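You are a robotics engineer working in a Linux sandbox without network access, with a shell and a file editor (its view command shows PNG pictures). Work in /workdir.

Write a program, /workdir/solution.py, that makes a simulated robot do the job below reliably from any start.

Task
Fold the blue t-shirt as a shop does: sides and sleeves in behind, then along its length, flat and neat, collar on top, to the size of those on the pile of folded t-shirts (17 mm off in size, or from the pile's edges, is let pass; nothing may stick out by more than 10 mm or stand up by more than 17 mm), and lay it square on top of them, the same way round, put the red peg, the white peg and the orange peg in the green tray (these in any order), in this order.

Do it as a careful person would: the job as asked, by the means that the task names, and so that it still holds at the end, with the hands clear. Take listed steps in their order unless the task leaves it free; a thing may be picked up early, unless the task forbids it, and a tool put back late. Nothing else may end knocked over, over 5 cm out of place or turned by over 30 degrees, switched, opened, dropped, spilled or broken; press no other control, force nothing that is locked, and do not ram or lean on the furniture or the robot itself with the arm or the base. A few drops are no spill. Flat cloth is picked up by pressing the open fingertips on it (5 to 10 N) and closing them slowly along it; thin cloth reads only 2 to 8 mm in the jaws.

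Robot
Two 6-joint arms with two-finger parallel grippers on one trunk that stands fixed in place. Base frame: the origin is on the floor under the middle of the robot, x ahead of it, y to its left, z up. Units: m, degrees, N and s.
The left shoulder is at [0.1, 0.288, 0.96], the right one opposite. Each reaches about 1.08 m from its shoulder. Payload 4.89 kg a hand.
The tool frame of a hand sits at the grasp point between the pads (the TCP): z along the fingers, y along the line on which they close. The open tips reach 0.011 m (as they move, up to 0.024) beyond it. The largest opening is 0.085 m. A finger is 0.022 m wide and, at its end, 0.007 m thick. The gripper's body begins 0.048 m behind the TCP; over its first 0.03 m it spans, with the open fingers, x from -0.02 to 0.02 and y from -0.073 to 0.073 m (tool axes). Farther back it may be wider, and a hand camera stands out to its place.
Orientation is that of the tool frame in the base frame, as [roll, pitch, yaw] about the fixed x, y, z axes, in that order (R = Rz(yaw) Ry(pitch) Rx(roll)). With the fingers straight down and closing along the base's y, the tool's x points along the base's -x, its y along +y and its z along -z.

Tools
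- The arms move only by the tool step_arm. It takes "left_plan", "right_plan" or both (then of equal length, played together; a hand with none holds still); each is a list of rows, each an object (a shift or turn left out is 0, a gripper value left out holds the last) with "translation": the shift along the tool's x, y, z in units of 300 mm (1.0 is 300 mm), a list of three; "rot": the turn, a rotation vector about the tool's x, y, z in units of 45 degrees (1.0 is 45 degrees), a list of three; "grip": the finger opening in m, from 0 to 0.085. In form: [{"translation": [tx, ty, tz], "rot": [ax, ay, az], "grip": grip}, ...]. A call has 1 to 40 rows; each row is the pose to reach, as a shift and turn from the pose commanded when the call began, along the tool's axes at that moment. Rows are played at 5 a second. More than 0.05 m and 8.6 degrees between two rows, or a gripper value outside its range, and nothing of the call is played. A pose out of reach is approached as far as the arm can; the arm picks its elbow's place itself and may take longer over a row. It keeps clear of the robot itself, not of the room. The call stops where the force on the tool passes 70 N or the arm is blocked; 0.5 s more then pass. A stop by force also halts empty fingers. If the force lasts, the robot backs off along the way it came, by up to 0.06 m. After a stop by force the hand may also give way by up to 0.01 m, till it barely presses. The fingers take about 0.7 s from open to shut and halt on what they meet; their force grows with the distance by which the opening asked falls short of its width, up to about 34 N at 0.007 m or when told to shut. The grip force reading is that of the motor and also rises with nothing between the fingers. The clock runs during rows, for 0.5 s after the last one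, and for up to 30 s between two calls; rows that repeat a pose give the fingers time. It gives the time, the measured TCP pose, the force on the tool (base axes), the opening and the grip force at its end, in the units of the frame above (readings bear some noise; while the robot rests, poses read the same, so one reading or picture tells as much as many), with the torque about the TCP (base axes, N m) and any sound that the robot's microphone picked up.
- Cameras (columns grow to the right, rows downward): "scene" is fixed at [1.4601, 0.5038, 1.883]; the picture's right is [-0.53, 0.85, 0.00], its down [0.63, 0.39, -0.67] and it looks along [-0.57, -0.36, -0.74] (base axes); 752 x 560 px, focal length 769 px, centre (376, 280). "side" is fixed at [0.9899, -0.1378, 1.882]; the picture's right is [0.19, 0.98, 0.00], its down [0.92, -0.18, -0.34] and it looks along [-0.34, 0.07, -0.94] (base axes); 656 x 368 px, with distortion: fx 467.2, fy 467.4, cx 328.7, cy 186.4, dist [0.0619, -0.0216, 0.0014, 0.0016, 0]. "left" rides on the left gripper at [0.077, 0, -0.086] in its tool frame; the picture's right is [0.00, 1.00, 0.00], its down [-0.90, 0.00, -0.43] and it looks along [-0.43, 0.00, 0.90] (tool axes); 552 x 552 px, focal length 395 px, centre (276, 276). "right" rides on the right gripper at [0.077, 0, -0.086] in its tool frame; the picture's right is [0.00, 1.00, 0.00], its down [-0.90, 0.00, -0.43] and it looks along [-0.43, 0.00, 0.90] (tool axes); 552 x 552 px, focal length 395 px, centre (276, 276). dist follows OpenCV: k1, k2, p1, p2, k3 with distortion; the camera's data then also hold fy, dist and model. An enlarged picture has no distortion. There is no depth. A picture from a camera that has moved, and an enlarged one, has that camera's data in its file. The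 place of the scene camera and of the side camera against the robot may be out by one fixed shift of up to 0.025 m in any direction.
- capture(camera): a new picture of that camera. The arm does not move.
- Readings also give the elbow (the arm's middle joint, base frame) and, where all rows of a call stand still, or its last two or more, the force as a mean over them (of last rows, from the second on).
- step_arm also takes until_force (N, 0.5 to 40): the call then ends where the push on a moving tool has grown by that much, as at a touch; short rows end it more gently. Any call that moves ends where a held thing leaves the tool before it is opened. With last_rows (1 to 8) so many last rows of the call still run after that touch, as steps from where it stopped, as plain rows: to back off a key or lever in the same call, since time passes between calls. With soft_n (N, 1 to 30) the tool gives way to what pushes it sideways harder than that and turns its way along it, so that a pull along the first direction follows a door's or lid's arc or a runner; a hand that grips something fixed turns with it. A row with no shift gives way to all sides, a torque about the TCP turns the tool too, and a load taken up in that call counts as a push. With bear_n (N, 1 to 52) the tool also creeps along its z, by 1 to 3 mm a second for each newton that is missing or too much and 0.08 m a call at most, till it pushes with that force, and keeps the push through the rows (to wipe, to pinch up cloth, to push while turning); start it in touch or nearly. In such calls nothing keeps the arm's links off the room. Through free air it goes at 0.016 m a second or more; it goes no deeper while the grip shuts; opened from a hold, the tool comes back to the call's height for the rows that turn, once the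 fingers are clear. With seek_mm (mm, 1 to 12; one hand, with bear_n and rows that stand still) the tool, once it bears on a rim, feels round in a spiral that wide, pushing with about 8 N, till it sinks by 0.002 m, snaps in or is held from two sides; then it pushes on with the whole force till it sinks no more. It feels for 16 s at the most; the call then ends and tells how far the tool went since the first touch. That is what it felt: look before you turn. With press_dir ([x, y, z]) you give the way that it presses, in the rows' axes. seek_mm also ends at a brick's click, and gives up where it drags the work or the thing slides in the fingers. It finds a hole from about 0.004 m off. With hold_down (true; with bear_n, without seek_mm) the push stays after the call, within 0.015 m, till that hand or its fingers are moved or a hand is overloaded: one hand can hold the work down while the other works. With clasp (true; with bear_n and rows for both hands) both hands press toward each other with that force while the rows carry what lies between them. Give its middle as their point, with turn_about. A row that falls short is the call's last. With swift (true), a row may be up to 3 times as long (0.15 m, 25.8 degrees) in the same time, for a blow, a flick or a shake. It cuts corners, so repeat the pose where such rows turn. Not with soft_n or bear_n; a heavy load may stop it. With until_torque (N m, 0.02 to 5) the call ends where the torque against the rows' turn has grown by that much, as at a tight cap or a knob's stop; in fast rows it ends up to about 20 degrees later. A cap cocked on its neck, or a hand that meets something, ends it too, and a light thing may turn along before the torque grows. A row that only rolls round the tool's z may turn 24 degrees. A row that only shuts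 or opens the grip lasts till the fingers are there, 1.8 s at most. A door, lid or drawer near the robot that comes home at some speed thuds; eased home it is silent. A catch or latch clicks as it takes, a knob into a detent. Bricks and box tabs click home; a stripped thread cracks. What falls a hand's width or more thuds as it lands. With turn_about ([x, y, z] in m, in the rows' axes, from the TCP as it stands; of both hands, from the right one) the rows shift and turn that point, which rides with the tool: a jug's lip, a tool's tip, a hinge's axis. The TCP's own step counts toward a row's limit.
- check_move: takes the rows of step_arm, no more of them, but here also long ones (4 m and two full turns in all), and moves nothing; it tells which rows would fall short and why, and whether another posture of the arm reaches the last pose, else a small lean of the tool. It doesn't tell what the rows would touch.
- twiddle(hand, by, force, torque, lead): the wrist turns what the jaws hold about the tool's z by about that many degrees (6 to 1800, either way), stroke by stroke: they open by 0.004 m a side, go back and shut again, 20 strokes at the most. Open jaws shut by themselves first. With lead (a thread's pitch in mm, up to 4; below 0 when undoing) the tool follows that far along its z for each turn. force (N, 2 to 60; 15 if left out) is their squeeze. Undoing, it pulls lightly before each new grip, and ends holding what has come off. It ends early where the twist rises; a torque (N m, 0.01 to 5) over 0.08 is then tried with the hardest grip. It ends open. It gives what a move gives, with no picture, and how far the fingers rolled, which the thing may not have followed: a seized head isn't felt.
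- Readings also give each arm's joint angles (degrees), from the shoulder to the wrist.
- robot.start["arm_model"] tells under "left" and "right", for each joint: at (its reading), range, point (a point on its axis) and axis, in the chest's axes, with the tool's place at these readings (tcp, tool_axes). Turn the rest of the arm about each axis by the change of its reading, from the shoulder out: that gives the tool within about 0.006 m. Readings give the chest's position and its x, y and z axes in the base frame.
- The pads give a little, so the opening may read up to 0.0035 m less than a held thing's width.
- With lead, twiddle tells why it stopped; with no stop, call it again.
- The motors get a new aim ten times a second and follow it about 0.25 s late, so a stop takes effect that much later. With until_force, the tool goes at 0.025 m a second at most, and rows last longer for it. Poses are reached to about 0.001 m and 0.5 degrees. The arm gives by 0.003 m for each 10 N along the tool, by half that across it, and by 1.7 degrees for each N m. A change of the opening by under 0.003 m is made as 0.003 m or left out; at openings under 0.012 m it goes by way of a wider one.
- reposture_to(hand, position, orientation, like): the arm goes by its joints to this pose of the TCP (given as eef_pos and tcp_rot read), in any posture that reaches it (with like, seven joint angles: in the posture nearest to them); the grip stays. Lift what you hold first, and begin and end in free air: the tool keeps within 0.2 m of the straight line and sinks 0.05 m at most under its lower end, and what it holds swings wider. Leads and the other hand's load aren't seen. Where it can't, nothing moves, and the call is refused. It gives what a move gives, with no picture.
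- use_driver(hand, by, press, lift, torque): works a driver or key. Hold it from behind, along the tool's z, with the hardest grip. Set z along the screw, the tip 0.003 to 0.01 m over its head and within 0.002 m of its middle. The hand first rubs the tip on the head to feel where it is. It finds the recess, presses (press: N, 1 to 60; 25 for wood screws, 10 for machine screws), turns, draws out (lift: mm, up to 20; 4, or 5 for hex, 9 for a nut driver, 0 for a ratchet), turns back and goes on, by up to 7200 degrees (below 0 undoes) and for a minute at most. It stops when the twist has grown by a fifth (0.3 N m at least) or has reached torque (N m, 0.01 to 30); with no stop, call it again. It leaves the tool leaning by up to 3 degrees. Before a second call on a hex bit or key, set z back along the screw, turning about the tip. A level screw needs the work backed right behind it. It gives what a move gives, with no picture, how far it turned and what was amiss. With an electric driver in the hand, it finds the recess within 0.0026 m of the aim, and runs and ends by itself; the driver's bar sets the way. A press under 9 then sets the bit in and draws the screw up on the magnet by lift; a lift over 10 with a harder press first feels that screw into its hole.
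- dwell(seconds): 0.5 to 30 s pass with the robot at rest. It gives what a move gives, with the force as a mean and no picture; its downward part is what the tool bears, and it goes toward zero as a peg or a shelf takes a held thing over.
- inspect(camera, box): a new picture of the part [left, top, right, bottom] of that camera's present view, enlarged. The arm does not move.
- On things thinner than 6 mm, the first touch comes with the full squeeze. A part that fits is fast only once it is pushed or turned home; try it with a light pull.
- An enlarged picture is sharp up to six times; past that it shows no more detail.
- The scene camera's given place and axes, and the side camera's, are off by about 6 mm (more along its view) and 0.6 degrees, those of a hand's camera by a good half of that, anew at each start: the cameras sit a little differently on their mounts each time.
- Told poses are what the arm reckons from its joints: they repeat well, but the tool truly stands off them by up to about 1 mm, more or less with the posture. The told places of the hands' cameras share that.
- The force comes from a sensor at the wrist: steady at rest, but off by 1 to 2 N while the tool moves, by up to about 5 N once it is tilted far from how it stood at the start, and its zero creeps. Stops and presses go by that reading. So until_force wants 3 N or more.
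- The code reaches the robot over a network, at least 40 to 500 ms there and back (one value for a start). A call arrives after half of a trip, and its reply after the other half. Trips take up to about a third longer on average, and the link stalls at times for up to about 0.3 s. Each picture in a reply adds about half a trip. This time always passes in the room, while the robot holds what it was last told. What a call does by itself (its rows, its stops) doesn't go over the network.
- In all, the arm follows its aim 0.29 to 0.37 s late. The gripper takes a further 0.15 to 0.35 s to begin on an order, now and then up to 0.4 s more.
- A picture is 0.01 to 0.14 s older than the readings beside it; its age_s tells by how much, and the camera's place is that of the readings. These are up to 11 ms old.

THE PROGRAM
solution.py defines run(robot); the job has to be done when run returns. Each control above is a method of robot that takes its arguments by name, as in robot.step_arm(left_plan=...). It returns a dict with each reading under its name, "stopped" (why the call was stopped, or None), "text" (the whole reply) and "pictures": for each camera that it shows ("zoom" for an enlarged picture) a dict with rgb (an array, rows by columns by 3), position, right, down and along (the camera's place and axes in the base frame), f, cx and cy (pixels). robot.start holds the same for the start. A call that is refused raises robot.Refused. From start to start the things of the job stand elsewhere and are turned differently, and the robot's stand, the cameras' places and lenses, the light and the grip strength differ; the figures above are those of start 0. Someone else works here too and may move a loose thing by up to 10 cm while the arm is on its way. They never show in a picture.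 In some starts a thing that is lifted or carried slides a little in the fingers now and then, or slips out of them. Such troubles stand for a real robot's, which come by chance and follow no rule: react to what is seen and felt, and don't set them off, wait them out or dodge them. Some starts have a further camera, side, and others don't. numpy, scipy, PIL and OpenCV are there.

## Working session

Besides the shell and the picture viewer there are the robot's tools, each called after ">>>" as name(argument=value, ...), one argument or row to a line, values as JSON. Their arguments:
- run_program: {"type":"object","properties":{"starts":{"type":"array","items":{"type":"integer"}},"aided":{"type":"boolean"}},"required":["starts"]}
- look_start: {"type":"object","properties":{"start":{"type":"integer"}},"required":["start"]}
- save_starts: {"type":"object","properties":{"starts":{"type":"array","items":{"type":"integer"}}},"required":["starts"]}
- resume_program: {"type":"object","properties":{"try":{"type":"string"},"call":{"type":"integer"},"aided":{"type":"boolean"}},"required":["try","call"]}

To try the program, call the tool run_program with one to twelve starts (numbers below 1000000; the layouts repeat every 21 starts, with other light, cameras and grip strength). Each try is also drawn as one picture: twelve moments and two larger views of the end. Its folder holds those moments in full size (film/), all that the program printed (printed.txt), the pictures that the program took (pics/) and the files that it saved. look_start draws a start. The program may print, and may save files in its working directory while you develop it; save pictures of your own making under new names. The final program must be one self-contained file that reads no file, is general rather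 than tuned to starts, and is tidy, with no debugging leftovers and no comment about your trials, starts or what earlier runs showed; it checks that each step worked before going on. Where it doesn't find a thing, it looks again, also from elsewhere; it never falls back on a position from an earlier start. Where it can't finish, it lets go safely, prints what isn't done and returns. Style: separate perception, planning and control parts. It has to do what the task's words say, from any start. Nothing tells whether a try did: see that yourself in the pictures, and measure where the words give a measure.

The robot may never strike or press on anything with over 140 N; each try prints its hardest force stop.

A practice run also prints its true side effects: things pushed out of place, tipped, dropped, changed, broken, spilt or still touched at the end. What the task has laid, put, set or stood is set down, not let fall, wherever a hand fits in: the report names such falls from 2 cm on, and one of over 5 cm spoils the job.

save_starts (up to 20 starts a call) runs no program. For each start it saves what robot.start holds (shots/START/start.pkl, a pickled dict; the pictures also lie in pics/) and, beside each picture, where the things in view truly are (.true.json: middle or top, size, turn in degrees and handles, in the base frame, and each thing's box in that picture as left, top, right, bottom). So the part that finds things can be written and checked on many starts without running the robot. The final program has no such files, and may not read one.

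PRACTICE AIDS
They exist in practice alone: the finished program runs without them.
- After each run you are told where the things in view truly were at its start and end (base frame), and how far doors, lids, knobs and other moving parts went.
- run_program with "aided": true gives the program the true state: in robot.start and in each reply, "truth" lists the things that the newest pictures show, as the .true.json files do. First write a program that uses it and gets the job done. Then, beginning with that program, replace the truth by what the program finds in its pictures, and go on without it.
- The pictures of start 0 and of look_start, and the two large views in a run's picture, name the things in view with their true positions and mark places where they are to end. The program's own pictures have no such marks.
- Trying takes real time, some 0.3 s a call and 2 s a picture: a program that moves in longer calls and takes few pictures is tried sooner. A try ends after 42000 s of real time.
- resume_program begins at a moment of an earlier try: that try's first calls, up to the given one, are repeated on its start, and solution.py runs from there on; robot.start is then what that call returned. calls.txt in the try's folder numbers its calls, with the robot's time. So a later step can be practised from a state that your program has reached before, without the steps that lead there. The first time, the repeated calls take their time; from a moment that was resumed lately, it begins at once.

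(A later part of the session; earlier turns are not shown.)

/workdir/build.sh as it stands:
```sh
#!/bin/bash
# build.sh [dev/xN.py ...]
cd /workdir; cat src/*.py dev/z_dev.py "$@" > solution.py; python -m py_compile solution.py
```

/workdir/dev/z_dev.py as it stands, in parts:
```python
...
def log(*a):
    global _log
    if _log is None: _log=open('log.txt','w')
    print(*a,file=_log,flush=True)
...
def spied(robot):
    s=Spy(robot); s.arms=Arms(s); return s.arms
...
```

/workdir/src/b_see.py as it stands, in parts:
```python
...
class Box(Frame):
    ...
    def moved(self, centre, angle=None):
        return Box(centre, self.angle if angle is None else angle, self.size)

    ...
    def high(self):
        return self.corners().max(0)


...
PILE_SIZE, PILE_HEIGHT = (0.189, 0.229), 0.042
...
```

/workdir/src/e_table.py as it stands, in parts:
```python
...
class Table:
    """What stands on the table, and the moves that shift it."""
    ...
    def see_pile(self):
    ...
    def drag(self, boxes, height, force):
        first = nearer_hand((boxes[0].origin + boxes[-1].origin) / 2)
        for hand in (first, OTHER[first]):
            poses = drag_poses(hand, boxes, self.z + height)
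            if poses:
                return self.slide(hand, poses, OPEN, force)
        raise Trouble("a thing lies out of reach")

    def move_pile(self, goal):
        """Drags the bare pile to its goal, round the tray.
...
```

```bash
cd /workdir; cat dev/x12.py; cat dev/t_slab.py; cat dev/lay.py | head -40; cat dev/res.py; diff -r dev/src38 src
```

```text
def run(robot):
    a = spied(robot); t = Table(a)
    home = t.pile
    y = max(t.tray.high()[1] + 0.295, -0.05)
    goal = home.moved([t.edge + 0.13, y - 0.148], 268)
    drag = t.drag
    for force in (15, 21, 11):
        t.drag = lambda boxes, h, f: drag(boxes, h, force)
        for g in (goal, home):
            log('FORCE', force)
            t.move_pile(g)
import json,glob,re,sys,numpy as np
for d in sorted(glob.glob(sys.argv[1])):
    print(d)
    for l in open(d+'/log.txt'):
        if l.startswith('FORCE'): print(l.strip())
        if 'held thing' in l: print('   held')
        m=re.match(r'#(\d+) PIC \w+ the_pile',l)
        if m:
            T={t['name']:t for t in json.load(open(f'{d}/v{int(m[1]):03d}_the_pile.json'))['all']}
            r,w=T.get('folded red t-shirt'),T.get('folded white t-shirt')
            if r and w: print('  ',m[1],r['centre'],np.round(np.array(w['centre'])-r['centre'],3),w['yaw']-r['yaw'])
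PEGS={0: [0.733, 0.391], 1: [0.669, 0.201], 2: [0.734, 0.434], 3: [0.719, 0.449], 4: [0.693, 0.719], 5: [0.692, 0.247], 6: [0.654, 0.245], 7: [0.707, 0.324], 8: [0.651, 0.222], 9: [0.675, 0.413], 10: [0.681, 0.488], 11: [0.715, 0.6], 12: [0.742, 0.236], 13: [0.694, 0.081], 14: [0.676, 0.232], 15: [0.697, 0.258], 16: [0.667, 0.075], 17: [0.654, 0.402], 18: [0.645, 0.436], 19: [0.671, 0.146]}
def layout(a):
    c=np.array(a.robot.truth['red peg']['centre'][:2]); return min(PEGS,key=lambda i:np.linalg.norm(c-PEGS[i]))


class DevTable(Table):
    def __init__(s, arms, pile=None):
        s.arms, s.z, s.edge, s.topped, s.lane = arms, 0.7402, 0.58, False, 0.65
        arms.gains = {'right': np.array([1.054, 1, 0.890]), 'left': np.array([1.058, 1, 0.830])}
        s.top = Box([0.93, -0.3025], 90, [0.7, 1.325])
        s.tray = Box([0.68, -0.69], -90, TRAY_SIZE)
        s.pile_home = Box([0.919, -0.686], 151, PILE_SIZE); s.pile = pile or s.pile_home
        s.basket = Box([1.121, 0.239], 0, BASKET_SIZE); s.basket_home = Box([0.907, 0.124], -4, BASKET_SIZE)
        s.pegs = {c: Box([0.652, y], 0, PEG_SIZE) for c, y in (('red', -0.492), ('white', -0.442), ('orange', -0.391))}

SC = {'position': None}
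def zoom(a, tag, xy, half=0.2, cam='scene', z=0.77):
    s = a.robot
    if cam not in SC:
        SC[cam] = s.r.capture(camera=cam)['pictures'][cam]; s.n += 1
    p = SC[cam]; loc = np.array([p['right'], p['down'], p['along']]) @ (np.r_[xy[:2], z] - p['position'])
    c = np.array([p['cx'], p['cy']]) + p['f'] * loc[:2] / loc[2]; r = p['f'] * half / loc[2]
    H, W = p['rgb'].shape[:2]
    box = [int(max(c[0] - r, 0)), int(max(c[1] - 0.8 * r, 0)), int(min(c[0] + r, W - 1)), int(min(c[1] + 0.8 * r, H - 1))]
    rep = s.r.inspect(camera=cam, box=box); s.n += 1
    t = {t['name']: t for t in rep.get('truth', [])}.get('blue t-shirt')
    log(f'#{s.n} ZOOM', tag, t and {k: t[k] for k in t if k != 'name'}); log('   PILE', [(x['centre'], x['yaw']) for x in rep.get('truth', []) if x['name'].startswith('folded')])
    im = rep['pictures']['zoom']['rgb']
    cv2.imwrite(f'z{s.n:03d}_{tag}.png', (255 * (im[..., ::-1] / 255.) ** 0.7).astype(np.uint8))

def oblique(sh, tag, xy, z, hand, turn=0, dist=0.3, lean=50):
    a = sh.arms; away = outward(hand, xy) + turn
    q = pose((0, 0), 0, away, lean * unit(away))
    pitch = np.radians(90 - lean - 25.5 + 14)
    q[:3] = np.r_[xy[:2], z] - np.r_[dist * np.cos(pitch) * unit(away), -dist * np.sin(pitch)] - axes(q) @ CAMERA_PLACE
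    q[2] = max(q[2], sh.z + 0.1)
    sh.table.send({hand: q}, {hand: OPEN}); a.robot.tag = tag; a.look(hand)

def begin(robot, pile=None):
    a = spied(robot); t = DevTable(a, pile); sh = Folding(t)
    return a, t, sh

def stereo(sh, tag, xy, z, hand='right'):
    a = sh.arms
    q = look_pose(hand, [*xy, z], 0.3, 0)
    for dy in (-0.05, 0.05):
        sh.table.send({hand: shifted(q, [0, dy])}, {hand: OPEN}); a.robot.tag = tag; a.look(hand)

def pat(sh, hand, p, closing, z, force=8, opening=0.04):
    a, t = sh.arms, sh.table
    q = pinch_pose(hand, p, z, closing, outward(hand, p), opening)
    t.send({hand: shifted(q, z=0.05)}, {hand: opening})
    a.lower({hand: shifted(q, z=-0.01)}, force); a.lift([hand], 0.05)
diff -r dev/src38/b_see.py src/b_see.py
233a234
> PILE_OUTLINE = mirrored([(0, -0.09), (0.052, -0.103), (0.089, -0.087), (0.089, 0.113), (0, 0.113)])
284,287c285,297
<     half = [(0, 0.013), (0.052, 0), (0.089, 0.016), (0.089, 0.216), (0, 0.216)]
<     frame, share = fit_outline(plan, mask, mirrored(half), 1, angles)
<     box = Box(frame.place([0, 0.103]), frame.angle % 360, PILE_SIZE)
<     return (box if share > 0.6 else None), 1 - share
---
>     frame, share = fit_outline(plan, mask, PILE_OUTLINE, 1, angles)
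>     return (Box(frame.origin, frame.angle % 360, PILE_SIZE) if share > 0.6 else None), 1 - share
> 
> 
> def find_slipped(plan, allowed, pile, top):
>     """The white t-shirt of the pile, if it has slipped out from under the red one."""
>     white = colour_mask(plan, "white") & allowed
>     beyond = plan.tidied(white & ~plan.hidden_by(pile, top) & (pile.gap(plan.xy) < 0.04), cv2.MORPH_OPEN, 0.003)
>     if plan.area(largest(beyond)) < 0.0005:
>         return None
>     unknown = colour_mask(plan, "red") | (pile.gap(plan.xy) < 0) | ~allowed
>     frame = match_outline(plan, np.maximum(white, 0.3 * unknown), PILE_OUTLINE, 1, angles_near(pile.angle), 0.004)[0]
>     return pile.moved(frame.origin, frame.angle)
diff -r dev/src38/e_table.py src/e_table.py
127a128,133
>     def see_slipped(self):
>         xy, z = self.pile.origin, self.z + 0.01
>         plan = Plan([self.view(nearer_hand(xy), xy, z, 0.48)], xy, z, 0.28, 0.0015)
>         room = np.min([box.gap(plan.xy) for box in self.things(but=self.pile)] + [-self.top.gap(plan.xy)], axis=0)
>         return find_slipped(plan, room > 0.012, self.pile, self.z + PILE_HEIGHT)
> 
256c262,265
<         """Drags the bare pile to its goal, round the tray, pressing firmly enough to keep its t-shirts together."""
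---
>         """Drags the bare pile to its goal, round the tray.
> 
>         A firm press takes both of its t-shirts along; a light one brings the upper back over the lower.
>         """
258c267
<         for _ in range(4):
---
>         for attempt in range(10):
260a270,274
>             if attempt < 7 and (lower := self.see_slipped()):
>                 log('   slipped', lower.origin, lower.angle)  #dev
>                 self.drag([pile, lower], PILE_HEIGHT, 4)
>                 self.pile = lower
>                 continue
Only in dev/src38: solution.txt
```

```bash
cd /workdir; cat > dev/x13.py <<'E'

def run(robot):
    a = spied(robot); t = Table(a)
    home = t.pile
    y = max(t.tray.high()[1] + 0.295, -0.05)
    goal = home.moved([t.edge + 0.13, y - 0.148], 268)
    t.move_pile(goal)
    log('FORCE split')
    p = t.see_pile()
    t.drag([p, p.moved(p.origin + [0.04, -0.03], p.angle + 8)], PILE_HEIGHT, 5)
    t.see_pile()
    log('FORCE repair')
    t.move_pile(goal)
    t.see_pile()
E
./build.sh dev/lay.py dev/res.py dev/x13.py; cat src/f_shirt.py
```

```text
# ---------------------------------------------------------------------------
# The job: the t-shirt
# ---------------------------------------------------------------------------

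STRIP_SIZE, PACKET_SIZE = (0.18, 0.433), (0.184, 0.229)
FIRST_FOLD = (0.0945, 0.091)
CUFF_HOLD, CUFF_SHORT = np.array([-0.03, 0.022]), np.array([0.03, -0.018])
CORNER_HOLD, CORNER_SHORT = np.array([-0.012, -0.022]), np.array([0.032, 0.0])
COLLAR_HOLD, COLLAR_GOAL, COLLAR_DRIFT = 0.042, 0.409, np.array([0.003, 0.0])
PULL = ((-0.22, 0.075, 10), (-0.145, 0.11, 15), (-0.078, 0.09, 20), (-0.04, 0.065, 25), (0.0, 0.03, 30))
ROUNDS, FLIPS = 45, 5


class Handling:
    """The moves that take hold of the t-shirt, carry it and let it go."""

    def __init__(self, table):
        self.table, self.arms = table, table.arms
        self.z, self.edge = table.z, table.edge
        self.xy = table.basket.origin

    def holders(self):
        return [hand for hand in HANDS if self.arms.holds(hand)]

    def see(self, height=0.004, distance=0.58, hand=None):
        """The t-shirt where it was last, or wherever it is on the table."""
        table = self.table
        for attempt in range(4):
            view = table.view(hand or nearer_hand(self.xy), self.xy, self.z + height, distance)
            plan = Plan([view], self.xy, self.z + height, 0.75 * distance, 0.002 if distance > 0.45 else 0.0015)
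            cloth = Cloth(plan, table.top.gap(plan.xy) < 0.03)
            if plan.area(cloth.mask) > 0.008:
                if cloth.whole or attempt:
                    return cloth
                self.xy, distance = cloth.points.mean(0), max(distance, 0.5)
            else:
                plan = table.overview(table.balanced(table.scan(0.66 + 0.06 * attempt)))
                found = find_patch(plan, is_blue(plan.rgb) & (table.top.gap(plan.xy) < 0))
                self.xy, hand = self.xy if found is None else found, None
        raise Lost("the t-shirt was not found")

    def press(self, poses):
        """Sets the open fingertips on the cloth with a light force."""
        arms = self.arms
        free = {hand: arms.force(hand)[2] for hand in poses}
        steps = dict.fromkeys(poses, 0.005 * arms.lower({hand: shifted(q, z=0.004) for hand, q in poses.items()}, 12))
        for _ in range(8):
            arms.play({hand: [shifted(arms.q[hand], z=-step)] for hand, step in steps.items()})
            pressed = {hand: arms.force(hand)[2] - free[hand] for hand in poses}
            steps = {hand: 0.003 if force < 1.2 else (7 - force) * ARM_GIVE
                     for hand, force in pressed.items() if not 4.5 < force < 11}
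            if not steps:
                break

    def pinch(self, poses, opening=0.04, thickness=0.0014):
        """Pinches the cloth up; a hand that gets none, or less than that thickness, tries a wider bite."""
        arms, pending = self.arms, poses
        self.table.send({hand: shifted(q, z=0.06) for hand, q in poses.items()}, dict.fromkeys(poses, opening))
        for wider, least in ((0.01, thickness), (0.02, thickness), (0.0, 0.0)):
            self.press(pending)
            arms.grip(dict.fromkeys(pending, 0))
            pending = {hand: q for hand, q in pending.items() if not arms.holds(hand) or arms.opening(hand) < least}
            if not pending:
                return
            log('   thin pinch', {hand: arms.opening(hand) for hand in pending})  #dev
            arms.lift(pending, 0.008, dict.fromkeys(pending, opening + wider))
            arms.lift(pending, 0.012)
        arms.grip(dict.fromkeys(poses, opening))
        arms.lift(poses, 0.05)
        raise Trouble("the t-shirt was not pinched")

    def carry(self, ways, pace=QUICK, rest=0):
        """Moves hands that hold the cloth."""
        arrived = self.arms.move(ways, pace, gentle=True, rest=rest)
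        if empty := [hand for hand in ways if not self.arms.holds(hand)]:
            self.let_go(empty)
            raise Trouble("the t-shirt slipped out of the fingers")
        if not arrived:
            raise Trouble(f"a move with the t-shirt was stopped: {self.arms.reply['stopped']}")

    def let_go(self, hands):
        """Opens the hands and draws them back and up."""
        arms = self.arms
        arms.play({hand: [shifted(arms.q[hand], z=0.004)] * 3 for hand in hands}, dict.fromkeys(hands, 0.028))
        arms.move({hand: shifted(arms.q[hand], -0.05 * axes(arms.q[hand])[:2, 2], 0.03) for hand in hands}, STEADY)

    def smooth_off(self, onward, height, length=0.06, opening=0.025):
        """Lets go and strokes the freed edge flat, with the fingertips at that height."""
        arms = self.arms
        arms.play({hand: [shifted(arms.q[hand], z=0.003)] * 3 for hand in HANDS}, dict.fromkeys(HANDS, opening))
        ways = {}
        for hand in HANDS:
            q = arms.q[hand]
            lean = q[4:] - 0.7 * onward * (q[4:] @ onward)
            ways[hand] = [tips_at(q[:2] + way * onward, self.z + z, q[3], lean, opening)
                          for way, z in ((0.025, height), (length, height), (length + 0.01, height + 0.03))]
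        arms.move(ways, SLOW)

    def put_down(self, y=None):
        """Lays down on the table whatever part of the t-shirt is held."""
        holders = sorted(self.holders(), key=lambda hand: self.arms.q[hand][2])
        if len(holders) == 2:
            self.let_go([holders.pop(0)])
        self.table.send({})
        for hand in holders:
            y, height = self.table.free_spot()[1] if y is None else y, min(self.arms.q[hand][2], self.z + 0.3)
            self.arms.move({hand: [hang_pose(hand, [self.edge + 0.3, y, height]),
                                   hang_pose(hand, [self.edge + 0.14, y, self.z + 0.06])]}, STEADY)
            self.let_go([hand])
            self.xy = np.array([self.edge + 0.2, y])


class Spreading(Handling):
    """The moves that bring the t-shirt to lie open along the table's near edge."""

    def __init__(self, table):
        super().__init__(table)
        self.wing = 1 if table.top.high()[1] > 0.47 else -1
        self.rounds, self.flips, self.bearings = ROUNDS, 0, itertools.cycle((20, -20, 50, -50))

    def on_table(self, y, half):
        return np.clip(y, self.table.tray.high()[1] + half, self.table.top.high()[1] - half)

    def sheet_y(self, collar_side):
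        """Where the open t-shirt is laid, so that both hands reach both of its ends."""
        return self.on_table(0.09 * self.wing - 0.02 * collar_side, 0.285)

    def diagonal_y(self, collar_side):
        return self.on_table(0.06 * collar_side, 0.29)

    def make_room(self):
        table = self.table
        table.park_pegs((min(self.diagonal_y(-1) - 0.28, self.sheet_y(1) - 0.27),
                         max(self.diagonal_y(1) + 0.28, self.sheet_y(-1) + 0.27)), self.wing)
        excess = table.pile.high()[1] - (self.sheet_y(1) - 0.25)
        if excess > 0:
            table.move_pile(table.pile.moved([max(table.pile.origin[0], table.tray.high()[0] + 0.17),
                                              table.pile.origin[1] - excess - 0.02]))

    def basket_in_way(self):
        basket = self.table.basket
        return basket.low()[1] < self.diagonal_y(1) + 0.25 and basket.origin[0] < self.edge + 0.45

    def clear_basket(self):
        table = self.table
        y = table.basket.origin[1]
        y = min(y + 0.15, max(y, 0.35), table.top.high()[1] - 0.11)
        table.move_basket(table.basket.moved([min(self.edge + 0.565, 1.185), y], 0), 0.045)

    def spread(self):
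        """Takes the t-shirt one step nearer to lying open and face up; gives it once it does."""
        if self.holders():
            return self.hang_out(self.holders()[0], 0)
        self.arms.robot.tag = 'state'  #dev
        cloth = self.see()
        if self.table.basket.gap(cloth.points.mean(0)) < 0.03:
            self.take_from_basket()
        elif self.basket_in_way():
            self.clear_basket()
        elif self.flips < FLIPS and (holds := cloth.far_side()) and not cloth.is_twisted():
            self.flips += 1
            if cloth.is_open() and cloth.shows_print():
                return cloth
            self.lay_by_side(cloth, holds, 0.33, 0.39)
        else:
            self.flips = 0
            holder = self.take_tip(cloth)
            self.hang_out(holder, SIDE[holder])
        return None

    def take_from_basket(self):
        """Lifts the t-shirt out and passes it to the right hand by its lowest tip, which is a corner of the hem."""
        arms, hand = self.arms, "left"
        for depth in (0.057, 0.04, 0.025):
            self.arms.robot.tag = 'basket'  #dev
            middle = self.see(0.05, 0.42, hand).points.mean(0)
            grasp = within_reach(hand, hang_pose(hand, np.r_[middle, self.z + depth], 22))
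            self.table.send({hand: shifted(grasp, z=0.07)}, {hand: 0.04})
            arms.lower({hand: grasp})
            arms.grip({hand: 0})
            arms.lift([hand], 0.1)
            if arms.holds(hand):
                break
        self.carry({hand: hang_pose(hand, np.r_[middle - [0.04, 0], self.z + 0.48])})
        self.catch_lowest(hand, 0.38)
        self.carry(swing(arms.q[hand][:3], arms.q["right"][:3], hand, [self.edge + 0.17, -0.02, self.z + 0.5], 120))
        self.let_go([hand])
        self.hang_out("right", 1)

    def take_tip(self, cloth):
        """Lifts the t-shirt by the farthest tip that a hand reaches; gives the hand."""
        first = next(self.bearings)
        for direction in (first, -first, 90, -90, 180):
            end, inward = cloth.tip(unit(direction))
            point = end + 0.016 * unit(inward)
            hand = nearer_hand(point)
            if norm(point - SHOULDER[hand][:2]) < 1.01 and self.table.basket.gap(point) > 0.05:
                self.pinch({hand: pinch_pose(hand, point, self.z, inward + 90, outward(hand, point), 0.04)})
                self.carry({hand: hang_pose(hand, np.r_[point - 0.05 * unit(direction), self.z + 0.3])})
                return hand
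        raise Trouble("no tip of the t-shirt is within reach")

    def hang_out(self, holder, collar_side):
        """Takes the lowest tip of the hanging t-shirt, too, and lays it down between the two hands."""
        self.table.send({})
        if self.basket_in_way() and holder == "right":
            y = min(self.table.basket.origin[1] - 0.4, -0.1)
            self.carry({holder: hang_pose(holder, [self.edge + 0.14, y, self.z + 0.63])})
            self.clear_basket()
            self.table.send({})
        self.catch_lowest(holder, 0.5)
        y = self.diagonal_y(collar_side)
        self.carry(swing(self.arms.q[holder][:3], self.arms.q[OTHER[holder]][:3], holder,
                         [self.edge + 0.22, y, self.z + 0.4], 90))
        half = self.stretch(0.16) - 0.004
        snap(self.arms, 'dhang')  #dev
        self.lay(y, half, 0.29, False)
        self.shed(y)

    def shed(self, y):
        """Raises the hands upright over the table, so that cloth draped over a knuckle slides off onto it."""
        y, raised = self.on_table(y, 0.36), {hand: shifted(self.arms.q[hand], z=0.04) for hand in HANDS}
        self.arms.move(through(raised, pair(self.edge + 0.14, y, self.z + 0.12, 0.125, 20, False),
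                               pair(self.edge + 0.16, y, self.z + 0.36, 0.125, -5, False)), STEADY)

    def catch_lowest(self, holder, length):
        """Lets the t-shirt hang from one hand and takes its lowest tip with the other."""
        arms, hand = self.arms, OTHER[holder]
        axis = np.array([self.edge + 0.14, np.clip(self.diagonal_y(0), -0.04, 0.06)])
        self.xy, top, aim = axis + [0.06, 0], self.z + 0.13 + length, np.r_[axis, self.z + 0.13]
        unseen = misses = 0
        arms.robot.tag = 'hang'  #dev
        while unseen + 2 * misses < 10:
            self.carry({holder: hang_pose(holder, np.r_[axis, top])}, rest=3)
            views = []
            for turn in ((42, -5), (-10, 35), (55, 12))[unseen % 3]:
                arms.move({hand: side_look_pose(hand, aim, turn)}, grip={hand: OPEN}, rest=2)
                views.append(arms.look(hand))
            found = lowest_point(views)
            log('   lowest', found)  #dev
            if found is None or not 0.08 < found[0][2] - self.z < 0.21:
                unseen += 1
                top += aim[2] - found[0][2] if found else -0.08 * (unseen % 3 == 2)
                aim[:2] = (axis + found[0][:2]) / 2 if found else aim[:2]
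                continue
            grasp = catch_pose(hand, *found, misses)
            before = shifted(grasp, -0.09 * unit(grasp[3]))
            if arms.move({hand: before}, grip={hand: 0.05 + 0.02 * (misses > 0)}) and arms.move({hand: grasp}, SLOW):
                arms.grip({hand: 0})
                if arms.holds(hand) and (arms.opening(hand) > 0.0019 or misses > 2):
                    return
            arms.grip({hand: 0.05})
            arms.move({hand: before}, STEADY)
            misses += 1
        self.put_down()
        raise Trouble("the lowest tip of the t-shirt was not caught")

    def stretch(self, most):
        """Draws the hands apart till the cloth is taut; gives half their distance."""
        arms = self.arms
        arms.move({hand: shifted(arms.q[hand], [0, SIDE[hand] * most / 2]) for hand in HANDS}, CREEP, until_force=3)
        log('   span', norm(arms.q["left"][:3] - arms.q["right"][:3]))  #dev
        return norm(arms.q["left"][:3] - arms.q["right"][:3]) / 2

    def lay(self, y, half, drop, edgewise):
        """Lays the hanging sheet down towards the robot and lets go."""
        end = self.edge + (0.055 if edgewise else 0.065)
        leans = np.linspace(30, 38, 7) if edgewise else np.linspace(45, 20, 7)
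        stations = [pair(end + z + 0.015, y, self.z + z, half, lean, edgewise)
                    for z, lean in zip(np.linspace(drop, 0.04, 6), leans)]
        self.xy = np.array([self.edge + 0.2, y])
        self.carry({hand: shifted(q, [0.005, 0], 0.03) for hand, q in stations[0].items()}, rest=2)
        self.carry(through(*stations, pair(end, y, self.z + 0.016, half, leans[-1], edgewise)), (0.06, 15))
        self.let_go(HANDS)

    def lay_by_side(self, cloth, holds, span, drop):
        """Lifts the t-shirt by two places along its far side and lays it down on its other face."""
        y = self.sheet_y(cloth.collar_side())
        self.pinch({hand: pinch_pose(hand, point, self.z, cloth.frame.angle + 90, 70 * SIDE[hand], 0.04)
                    for hand, point in by_side(holds).items()})
        lifted = {hand: shifted(self.arms.q[hand], [-0.03, -SIDE[hand] * 0.005], 0.15) for hand in HANDS}
        self.carry(through(lifted, pair(self.edge + 0.2, y, self.z + drop + 0.06, span / 2, 30, True)))
        half = self.stretch(0.1) - 0.003
        snap(self.arms, 'sidehang')  #dev
        self.lay(y, half, drop, True)


class Folding(Spreading):
    """The folds, each of which gives the t-shirt as it then lies, and the move onto the pile."""

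    def fold_first_side(self, cloth):
        """Lifts the face-up t-shirt by the far fold line and lays it face down, the flap on top."""
        corner = cloth.hem_corner()
        holds = cloth.frame.place([[FIRST_FOLD[0], 0.04], corner - [Cut.HEM[0] - FIRST_FOLD[1], 0.016]])
        self.lay_by_side(cloth, holds, corner[1] - 0.07, 0.33)
        self.arms.robot.tag = 'one'  #dev
        cloth = self.see(distance=0.52)
        if cloth.fit(SPREAD) < 0.5 or not cloth.is_open() or cloth.shows_print():
            raise Trouble("the t-shirt did not land flat")
        near = cloth.side(-1, np.linspace(0.06, 0.38, 5))
        log('   near', near, 'corner', cloth.hem_corner())  #dev
        if (np.abs(near + STRIP_SIZE[0] / 2) > np.linspace(0.015, 0.021, 5)).any():
            raise Trouble("the first side is not folded straight")
        return cloth

    def fold_second_side(self, cloth):
        """Turns the far side over by its cuff and its hem corner."""
        frame, downs = cloth.frame, np.linspace(0.06, 0.38, 5)
        near = np.polyfit(downs, cloth.side(-1, downs), 1)
        holds = [(cloth.hem_corner() + CORNER_HOLD, CORNER_SHORT),
                 (frame.local(cloth.tip(frame.across)[0]) + CUFF_HOLD, CUFF_SHORT)]
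        log('   cuff', holds[1][0])  #dev
        poses, ways = {}, {}
        for hand, (point, short) in zip(HANDS, holds[::-cloth.collar_side()]):
            q = poses[hand] = pinch_pose(hand, frame.place(point), self.z, frame.angle + 90, 70 * SIDE[hand], 0.035)
            end = [2 * (np.polyval(near, point[1]) + STRIP_SIZE[0]) - point[0], point[1]] + short
            yaw = 90 * SIDE[hand] + np.clip(wrap(2 * frame.angle - q[3] - 90, 180), -35, 35)
            ways[hand] = arc(q, frame.place(end), self.z + 0.02, yaw, 40 * frame.across)
        self.pinch(poses, 0.035)
        self.carry(ways, STEADY)
        self.smooth_off(-frame.across, 0.01)
        self.arms.robot.tag = 'strip'  #dev
        strip = Box(frame.place([0, Cut.HEM[1] / 2]), frame.angle, STRIP_SIZE)
        return self.see_folded(strip, 0.008, (0.014, 0.025), 0.013)

    def see_folded(self, box, height=0.014, slack=0.013, overhang=0.0095):
        """The folded t-shirt, which should lie about in that box; Trouble if it has another shape."""
        self.xy = box.origin
        cloth = self.see(height, 0.27 + 0.4 * box.size[1])
        cloth.fit_folded(box.angle)
        if (np.abs(cloth.frame.size - box.size) > slack).any() or cloth.overhang() > overhang:
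            raise Trouble("the t-shirt is not folded neatly to size")
        return cloth

    def end_poses(self, cloth, down, height, opening, far):
        """A near and a far hand on the corners of one end of the folded t-shirt."""
        box = cloth.frame
        level = np.clip(down, 0.06 - box.size[1] / 2, box.size[1] / 2 - 0.02)
        corners = box.place([[cloth.side(sign, [level])[0] - sign * 0.025, down] for sign in (1, -1)])
        inner, outer = sorted(corners, key=lambda point: point[0])
        q = pinch_pose(far, outer, self.z + height, box.angle, 0, opening)
        return {far: q, OTHER[far]: pinch_pose(OTHER[far], inner, self.z + height, box.angle, 0, opening,
                                               SPLAY + int(norm(q[4:])), 20)}

    def fold_length(self, cloth):
        """Brings the collar over to the hem, which leaves the front on top."""
        box, far = cloth.frame, "left" if self.wing > 0 else "right"
        poses = self.end_poses(cloth, COLLAR_HOLD - box.size[1] / 2, 0.001, 0.045, far)
        self.pinch(poses, 0.045, 0.0032)
        way = (COLLAR_GOAL - COLLAR_HOLD) * box.down - COLLAR_DRIFT
        self.carry(in_line({hand: arc(q, q[:2] + way, self.z + 0.03, q[3],
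                                      (hand != far) * SPLAY * unit(q[3]) - 35 * box.down)
                            for hand, q in poses.items()}, far), STEADY)
        self.smooth_off(box.down, 0.018)
        self.arms.robot.tag = 'front'  #dev
        return self.see_folded(Box(box.place([0, 0.12]), box.angle + 180, PACKET_SIZE), slack=0.015)

    def hump(self, box, z):
        """The highest place on the folded t-shirt, and by how much it stands up."""
        hand = nearer_hand(box.origin)
        q, views = look_pose(hand, [*box.origin, z + 0.02], 0.36, 0), []
        for aside in (-0.05, 0.05):
            self.table.send({hand: shifted(q, [-0.02, aside])}, {hand: OPEN})
            self.arms.robot.tag = 'st'  #dev
            views.append(self.arms.look(hand))
        places, heights = relief(views, Box(box.place([0, 0.006]), box.angle, box.size - [0.008, 0.035]), z)
        top = np.percentile(heights, 99.5)
        places = places[heights >= top]
        log('   relief', np.percentile(heights, [10, 50, 90, 99.5, 100]))  #dev
        return places[np.argmin(np.linalg.norm(places - np.median(places, 0), axis=1))], top - np.median(heights)

    def flatten(self, box, z, most):
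        """Pats down what stands up by more than that; gives how far it then does."""
        place, rise = self.hump(box, z)
        for _ in range(4):
            if rise < most:
                break
            log('   pat', box.local(place))  #dev
            hand = nearer_hand(place)
            q = pinch_pose(hand, place, z + 0.006, 90, 0, 0.02)
            self.table.send({hand: shifted(q, z=0.05)}, {hand: 0.02})
            self.arms.move({hand: q}, SLOW)
            self.arms.play({hand: [self.arms.q[hand]] * 8}, bear_n=10)
            self.arms.lift([hand], 0.05)
            place, rise = self.hump(box, z)
        return rise

    def beside_pile(self, cloth):
        """Brings the folded t-shirt and the pile end to end, the same way round, where both hands reach them."""
        table = self.table
        y = max(table.tray.high()[1] + 0.295, -0.05)
        goal = Box([self.edge + 0.13, y + PACKET_SIZE[1] / 2], 270, PACKET_SIZE)
        self.arms.robot.tag = 'packet'  #dev
        for _ in range(3):
            if norm(cloth.frame.origin - goal.origin) < 0.01 and abs(wrap(cloth.frame.angle - goal.angle)) < 4:
                break
            table.drag([cloth.frame, goal], 0.012, 4)
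            cloth = self.see_folded(goal)
        box = goal.moved(cloth.frame.origin, cloth.frame.angle)
        self.flatten(cloth.frame, self.z, 0.0105)
        table.move_pile(table.pile.moved(box.place([0, box.size[1] / 2 + 0.148]), box.angle))
        self.arms.robot.tag = 'packet'  #dev
        return self.see_folded(box)

    def pull_onto_pile(self, cloth):
        """Takes the folded t-shirt by its fold and draws it onto the pile, lifted enough to leave that in place."""
        box, pile = cloth.frame, self.table.pile
        far, end = nearer_hand(pile.place([0, -0.02])), box.size[1] / 2 - 0.0205
        poses = self.end_poses(cloth, box.size[1] / 2 - 0.012, 0.002, 0.05, far)
        stations = [{hand: pose(pile.place([box.local(q[:2])[0], end + down]), self.z + PILE_HEIGHT + z,
                                q[3] + wrap(pile.angle - box.angle), q[4:] - lean * pile.down)
                     for hand, q in poses.items()} for down, z, lean in PULL]
        self.pinch(poses, 0.05, 0.005)
        lifted = {hand: shifted(self.arms.q[hand], z=0.06) for hand in HANDS}
        self.table.topped = True
        self.carry(in_line(through(lifted, *stations), far), (0.03, 6))
        self.smooth_off(pile.down, PILE_HEIGHT + 0.02, 0.04)

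    def check_stack(self):
        pile = self.table.pile
        if self.flatten(pile, self.z + PILE_HEIGHT, 0.0125) > 0.0135:
            raise Trouble("the t-shirt does not lie flat on the pile")
        self.arms.robot.tag = 'pile'  #dev
        cloth = self.see_folded(pile, PILE_HEIGHT + 0.014, 0.016, 0.01)
        off = np.abs(pile.local(cloth.frame.corners()) - pile.local(pile.corners())).max()
        log('   off', pile.local(cloth.frame.origin), wrap(cloth.frame.angle - pile.angle), off, cloth.uncovered())  #dev
        if max(off, cloth.uncovered()) > 0.017:
            raise Trouble("the t-shirt does not lie square on the pile")

    def take_off_pile(self):
        """Lays the t-shirt down well to the left of the pile, unless it lies clear of that."""
        pile = self.table.pile
        y = pile.origin[1] + 0.33
        self.put_down(y)
        cloth = self.see(PILE_HEIGHT * self.table.topped)
        inner = cloth.plan.xy[cloth.plan.tidied(cloth.mask, cv2.MORPH_ERODE, 0.015)]
        gaps = pile.gap(inner)
        if gaps.min() < 0.03:
            on_top = gaps.min() < -0.04
            point = inner[np.argmin(gaps) if on_top else np.argmax(gaps)]
            hand = nearer_hand(point)
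            self.pinch({hand: pinch_pose(hand, point, self.z + on_top * PILE_HEIGHT, 90, 0, 0.05)}, 0.05)
            self.carry({hand: hang_pose(hand, np.r_[point, self.z + 0.4])})
            self.put_down(y)
        self.table.topped = False

    def make_packet(self):
        """Spreads and folds the t-shirt, going back as far as needed where a step fails."""
        while self.rounds:
            self.rounds -= 1
            try:
                cloth = self.spread()
                if cloth:
                    return self.fold_length(self.fold_second_side(self.fold_first_side(cloth)))
            except FAILURES as trouble:
                log('TROUBLE', repr(trouble), [f.name for f in __import__('traceback').extract_tb(trouble.__traceback__)][1:])  #dev
                snap(self.arms, 'trouble')  #dev
                print(f"Trying again, as {trouble}.")
                if len(self.holders()) == 2:
                    self.put_down()
        raise Trouble("the t-shirt could not be folded")

    def fold(self):
        """Folds the t-shirt and lays it on the pile; begins anew, while there is time, if it does not lie well."""
        self.make_room()
        aside = self.table.pile
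        while True:
            packet = self.make_packet()
            try:
                self.pull_onto_pile(self.beside_pile(packet))
                return self.check_stack()
            except FAILURES as trouble:
                log('TROUBLE', repr(trouble), [f.name for f in __import__('traceback').extract_tb(trouble.__traceback__)][1:])  #dev
                if self.rounds < ROUNDS // 3:
                    raise
                print(f"Beginning anew, as {trouble}.")
            self.take_off_pile()
            self.table.move_pile(aside)
```

>>> run_program(
  starts=[101,119],
  aided=true,
)

```text
start 101: the program ran to its end; ended at 72 s after 49 calls; force stops 0; side effects: tee pile was pushed out of place; picture: runs/039_start101/film.png
truly, at the start (base frame, m): blue t-shirt middle [0.897, 0.342, 0.775], its own corners (two of the hem, then the upper outer ends) [[0.948, 0.329, 0.747], [0.882, 0.324, 0.747], [0.816, 0.309, 0.747], [0.956, 0.389, 0.747]], the middle of its top edge [0.841, 0.348, 0.768], 20% lying open; red peg middle [0.654, 0.402, 0.748], turned -11.0 degrees; peg dish top [0.68, -0.49, 0.744], turned -90.0 degrees; white peg middle [0.65, 0.263, 0.748], turned 30.0 degrees; orange peg middle [0.73, 0.083, 0.748], turned -49.0 degrees; wicker basket middle [0.899, 0.337, 0.775], turned 9.0 degrees
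truly, at the end (base frame, m): blue t-shirt middle [0.897, 0.342, 0.775], its own corners (two of the hem, then the upper outer ends) [[0.948, 0.329, 0.747], [0.882, 0.324, 0.747], [0.816, 0.309, 0.747], [0.956, 0.389, 0.747]], the middle of its top edge [0.841, 0.348, 0.768], 20% lying open; red peg middle [0.654, 0.402, 0.748], turned -11.0 degrees; peg dish top [0.68, -0.49, 0.744], turned -90.0 degrees; white peg middle [0.65, 0.263, 0.748], turned 30.0 degrees; orange peg middle [0.73, 0.083, 0.748], turned -49.0 degrees; folded red t-shirt middle [0.715, -0.205, 0.771], turned -2.0 degrees; folded white t-shirt middle [0.717, -0.206, 0.75], turned -6.0 degrees; green tray middle [0.68, -0.49, 0.757], turned -90.0 degrees

start 119: the program ran to its end; ended at 82 s after 50 calls; force stops 0; side effects: tee pile was pushed out of place; picture: runs/039_start119/film.png
truly, at the start (base frame, m): blue t-shirt middle [0.91, 0.088, 0.775], its own corners (two of the hem, then the upper outer ends) [[0.958, 0.068, 0.747], [0.892, 0.073, 0.747], [0.824, 0.067, 0.747], [0.975, 0.126, 0.747]], the middle of its top edge [0.855, 0.102, 0.768], 20% lying open; red peg middle [0.676, 0.232, 0.748], turned 69.0 degrees; peg dish top [0.68, -0.74, 0.744], turned -90.0 degrees; white peg middle [0.654, 0.05, 0.748], turned 11.0 degrees; orange peg middle [0.742, -0.119, 0.748], turned -107.0 degrees
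truly, at the end (base frame, m): blue t-shirt middle [0.91, 0.088, 0.775], its own corners (two of the hem, then the upper outer ends) [[0.958, 0.068, 0.747], [0.892, 0.073, 0.747], [0.824, 0.067, 0.747], [0.975, 0.126, 0.747]], the middle of its top edge [0.855, 0.102, 0.768], 20% lying open; red peg middle [0.676, 0.232, 0.748], turned 69.0 degrees; peg dish top [0.68, -0.74, 0.744], turned -90.0 degrees; white peg middle [0.654, 0.05, 0.748], turned 11.0 degrees; orange peg middle [0.614, -0.116, 0.748], turned -100.0 degrees; folded red t-shirt middle [0.714, -0.202, 0.771], turned -2.0 degrees; folded white t-shirt middle [0.716, -0.203, 0.75], turned -5.0 degrees; wicker basket middle [0.911, 0.083, 0.775], turned 0.0 degrees
```

```bash
cd /workdir; python dev/t_slab.py 'runs/039*'; for d in runs/039*; do grep -E 'slipped|FORCE|found pile' $d/log.txt; done
```

```text
runs/039_start101
   13 [1.001, -0.532, 0.771] [-0.001  0.    -0.021] -3.0
   17 [1.001, -0.532, 0.771] [-0.001  0.    -0.021] -3.0
   19 [1.001, -0.532, 0.771] [-0.001  0.    -0.021] -3.0
   held
   25 [0.722, -0.203, 0.771] [ 0.004 -0.001 -0.021] -4.0
   27 [0.722, -0.203, 0.771] [ 0.004 -0.001 -0.021] -4.0
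FORCE split
   29 [0.722, -0.203, 0.771] [ 0.004 -0.001 -0.021] -4.0
   35 [0.747, -0.221, 0.771] [-0.001  0.    -0.021] -4.0
FORCE repair
   37 [0.747, -0.221, 0.771] [-0.001  0.    -0.021] -4.0
   39 [0.747, -0.221, 0.771] [-0.001  0.    -0.021] -4.0
   45 [0.715, -0.205, 0.771] [ 0.002 -0.001 -0.021] -4.0
   47 [0.715, -0.205, 0.771] [ 0.002 -0.001 -0.021] -4.0
   49 [0.715, -0.205, 0.771] [ 0.002 -0.001 -0.021] -4.0
runs/039_start119
   13 [0.961, -0.758, 0.771] [ 0.     0.006 -0.021] -3.0
   17 [0.961, -0.758, 0.771] [ 0.     0.006 -0.021] -3.0
   19 [0.961, -0.758, 0.771] [ 0.     0.006 -0.021] -3.0
   26 [0.708, -0.195, 0.771] [ 0.005 -0.002 -0.021] -3.0
   28 [0.708, -0.195, 0.771] [ 0.005 -0.002 -0.021] -3.0
FORCE split
   30 [0.708, -0.195, 0.771] [ 0.005 -0.002 -0.021] -3.0
   36 [0.734, -0.214, 0.771] [ 0.    -0.001 -0.021] -3.0
FORCE repair
   38 [0.734, -0.214, 0.771] [ 0.    -0.001 -0.021] -3.0
   40 [0.734, -0.214, 0.771] [ 0.    -0.001 -0.021] -3.0
   46 [0.714, -0.202, 0.771] [ 0.002 -0.001 -0.021] -3.0
   48 [0.714, -0.202, 0.771] [ 0.002 -0.001 -0.021] -3.0
   50 [0.714, -0.202, 0.771] [ 0.002 -0.001 -0.021] -3.0
   found pile [ 1.002 -0.533] 177.1
   found pile [ 1.002 -0.532] 177.0
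   found pile [ 0.723 -0.2  ] 266.6
FORCE split
   found pile [ 0.723 -0.2  ] 266.1
   found pile [ 0.748 -0.218] 271.3
FORCE repair
   found pile [ 0.747 -0.218] 271.2
   found pile [ 0.716 -0.202] 268.7
   found pile [ 0.715 -0.203] 268.7
   found pile [ 0.956 -0.763] 186.1
   found pile [ 0.957 -0.763] 186.0
   found pile [ 0.703 -0.196] 265.6
FORCE split
   found pile [ 0.704 -0.196] 265.8
   found pile [ 0.73  -0.215] 271.6
FORCE repair
   found pile [ 0.73  -0.215] 271.2
   found pile [ 0.709 -0.203] 268.2
   found pile [ 0.709 -0.203] 268.7
```

```bash
cd /workdir; for d in runs/038* runs/032* runs/030*; do echo $d $(tail -1 $d/calls.txt | cut -c1-60) pics=$(ls $d/pics | wc -l) $(grep -c 'Beginning' $d/printed.txt) $(grep -c 'Trying' $d/printed.txt); done; ls -la --time-style=full-iso runs/038_start108 runs/038_start108/pics | head -30; cat runs/038_start119/printed.txt
```

```text
runs/038_start108 447 852.3 s step_arm pics=178 1 0
runs/038_start109 677 1413.2 s step_arm pics=242 1 1
runs/038_start110 1006 2222.6 s step_arm pics=326 5 0
runs/038_start111 357 733.8 s step_arm pics=152 0 0
runs/038_start112 364 698.2 s step_arm pics=166 0 0
runs/038_start113 308 586.5 s step_arm pics=146 0 0
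runs/038_start114 317 656.4 s step_arm pics=142 0 0
runs/038_start115 267 519.0 s step_arm pics=130 0 0
runs/038_start116 242 479.5 s step_arm pics=116 0 0
runs/038_start117 656 1541.8 s step_arm pics=232 1 0
runs/038_start118 352 666.4 s step_arm pics=154 0 0
runs/038_start119 654 1369.5 s step_arm pics=246 1 1
runs/032_start100 155 288.4 s step_arm pics=116 0 0
runs/032_start101 719 1436.8 s step_arm pics=298 0 0
runs/032_start102 769 1441.8 s step_arm pics=320 0 0
runs/032_start103 316 619.4 s step_arm pics=156 0 0
runs/032_start104 382 713.7 s step_arm pics=188 0 0
runs/032_start105 990 1982.9 s step_arm pics=398 0 0
runs/032_start106 668 1492.4 s step_arm pics=268 0 0
runs/032_start107 518 972.3 s step_arm pics=220 0 0
runs/032_start96 1133 2223.6 s step_arm pics=456 0 0
runs/032_start97 925 1764.5 s step_arm pics=374 0 0
runs/032_start98 279 554.9 s step_arm pics=150 0 0
runs/032_start99 909 1833.5 s step_arm pics=378 0 0
runs/030_start84 514 1073.9 s step_arm pics=0 0 0
runs/030_start85 282 596.0 s step_arm pics=0 0 0
runs/030_start86 336 643.0 s step_arm pics=0 0 0
runs/030_start87 450 961.2 s step_arm pics=0 0 0
runs/030_start88 249 479.6 s step_arm pics=0 0 0
runs/030_start89 461 858.5 s step_arm pics=0 0 0
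runs/030_start90 2000 2387.0 s step_arm pics=0 0 0
runs/030_start91 303 558.9 s step_arm pics=0 0 0
runs/030_start92 305 624.5 s step_arm pics=0 0 0
runs/030_start93 459 1022.5 s step_arm pics=0 0 0
runs/030_start94 318 646.6 s step_arm pics=0 0 0
runs/030_start95 574 1117.5 s step_arm pics=0 0 0
runs/038_start108:
total 1684
drwxr-xr-x   4 agent agent    4096 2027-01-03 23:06:11.644640692 +0000 .
drwxr-xr-x 183 agent agent    4096 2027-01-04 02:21:54.149135971 +0000 ..
-rw-r--r--   1 agent agent    9123 1970-01-01 00:00:00.000000000 +0000 calls.txt
drwxr-xr-x   2 agent agent    4096 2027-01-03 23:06:11.604640690 +0000 film
-rw-r--r--   1 agent agent 1589480 1970-01-01 00:00:00.000000000 +0000 film.png
drwxr-xr-x   2 agent agent   12288 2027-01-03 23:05:16.417197309 +0000 pics
-rw-r--r--   1 agent agent      61 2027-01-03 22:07:55.852493245 +0000 printed.txt
-rw-r--r--   1 agent agent   88671 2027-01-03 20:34:43.439080074 +0000 solution.py

runs/038_start108/pics:
total 40136
drwxr-xr-x 2 agent agent  12288 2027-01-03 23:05:16.417197309 +0000 .
drwxr-xr-x 4 agent agent   4096 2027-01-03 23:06:11.644640692 +0000 ..
-rw-r--r-- 1 agent agent    192 1970-01-01 00:00:00.000000000 +0000 000_left.json
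-rw-r--r-- 1 agent agent 462347 1970-01-01 00:00:00.000000000 +0000 000_left.png
-rw-r--r-- 1 agent agent    193 1970-01-01 00:00:00.000000000 +0000 000_right.json
-rw-r--r-- 1 agent agent 442476 1970-01-01 00:00:00.000000000 +0000 000_right.png
-rw-r--r-- 1 agent agent    197 1970-01-01 00:00:00.000000000 +0000 000_scene.json
-rw-r--r-- 1 agent agent 607202 1970-01-01 00:00:00.000000000 +0000 000_scene.png
-rw-r--r-- 1 agent agent    275 1970-01-01 00:00:00.000000000 +0000 000_side.json
-rw-r--r-- 1 agent agent 352456 1970-01-01 00:00:00.000000000 +0000 000_side.png
-rw-r--r-- 1 agent agent    196 1970-01-01 00:00:00.000000000 +0000 002_left.json
-rw-r--r-- 1 agent agent 480887 1970-01-01 00:00:00.000000000 +0000 002_left.png
-rw-r--r-- 1 agent agent    196 1970-01-01 00:00:00.000000000 +0000 003_right.json
-rw-r--r-- 1 agent agent 460877 1970-01-01 00:00:00.000000000 +0000 003_right.png
-rw-r--r-- 1 agent agent    195 1970-01-01 00:00:00.000000000 +0000 005_left.json
-rw-r--r-- 1 agent agent 460425 1970-01-01 00:00:00.000000000 +0000 005_left.png
-rw-r--r-- 1 agent agent    197 1970-01-01 00:00:00.000000000 +0000 006_right.json
Beginning anew, as the t-shirt does not lie flat on the pile.
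Trying again, as the t-shirt slipped out of the fingers.
Not done: putting the pile back; the pile could not be pushed back.ls: cannot access 'runs/030_start84/pics': No such file or directory
ls: cannot access 'runs/030_start85/pics': No such file or directory
ls: cannot access 'runs/030_start86/pics': No such file or directory
ls: cannot access 'runs/030_start87/pics': No such file or directory
ls: cannot access 'runs/030_start88/pics': No such file or directory
ls: cannot access 'runs/030_start89/pics': No such file or directory
ls: cannot access 'runs/030_start90/pics': No such file or directory
ls: cannot access 'runs/030_start91/pics': No such file or directory
ls: cannot access 'runs/030_start92/pics': No such file or directory
ls: cannot access 'runs/030_start93/pics': No such file or directory
ls: cannot access 'runs/030_start94/pics': No such file or directory
ls: cannot access 'runs/030_start95/pics': No such file or directory
```

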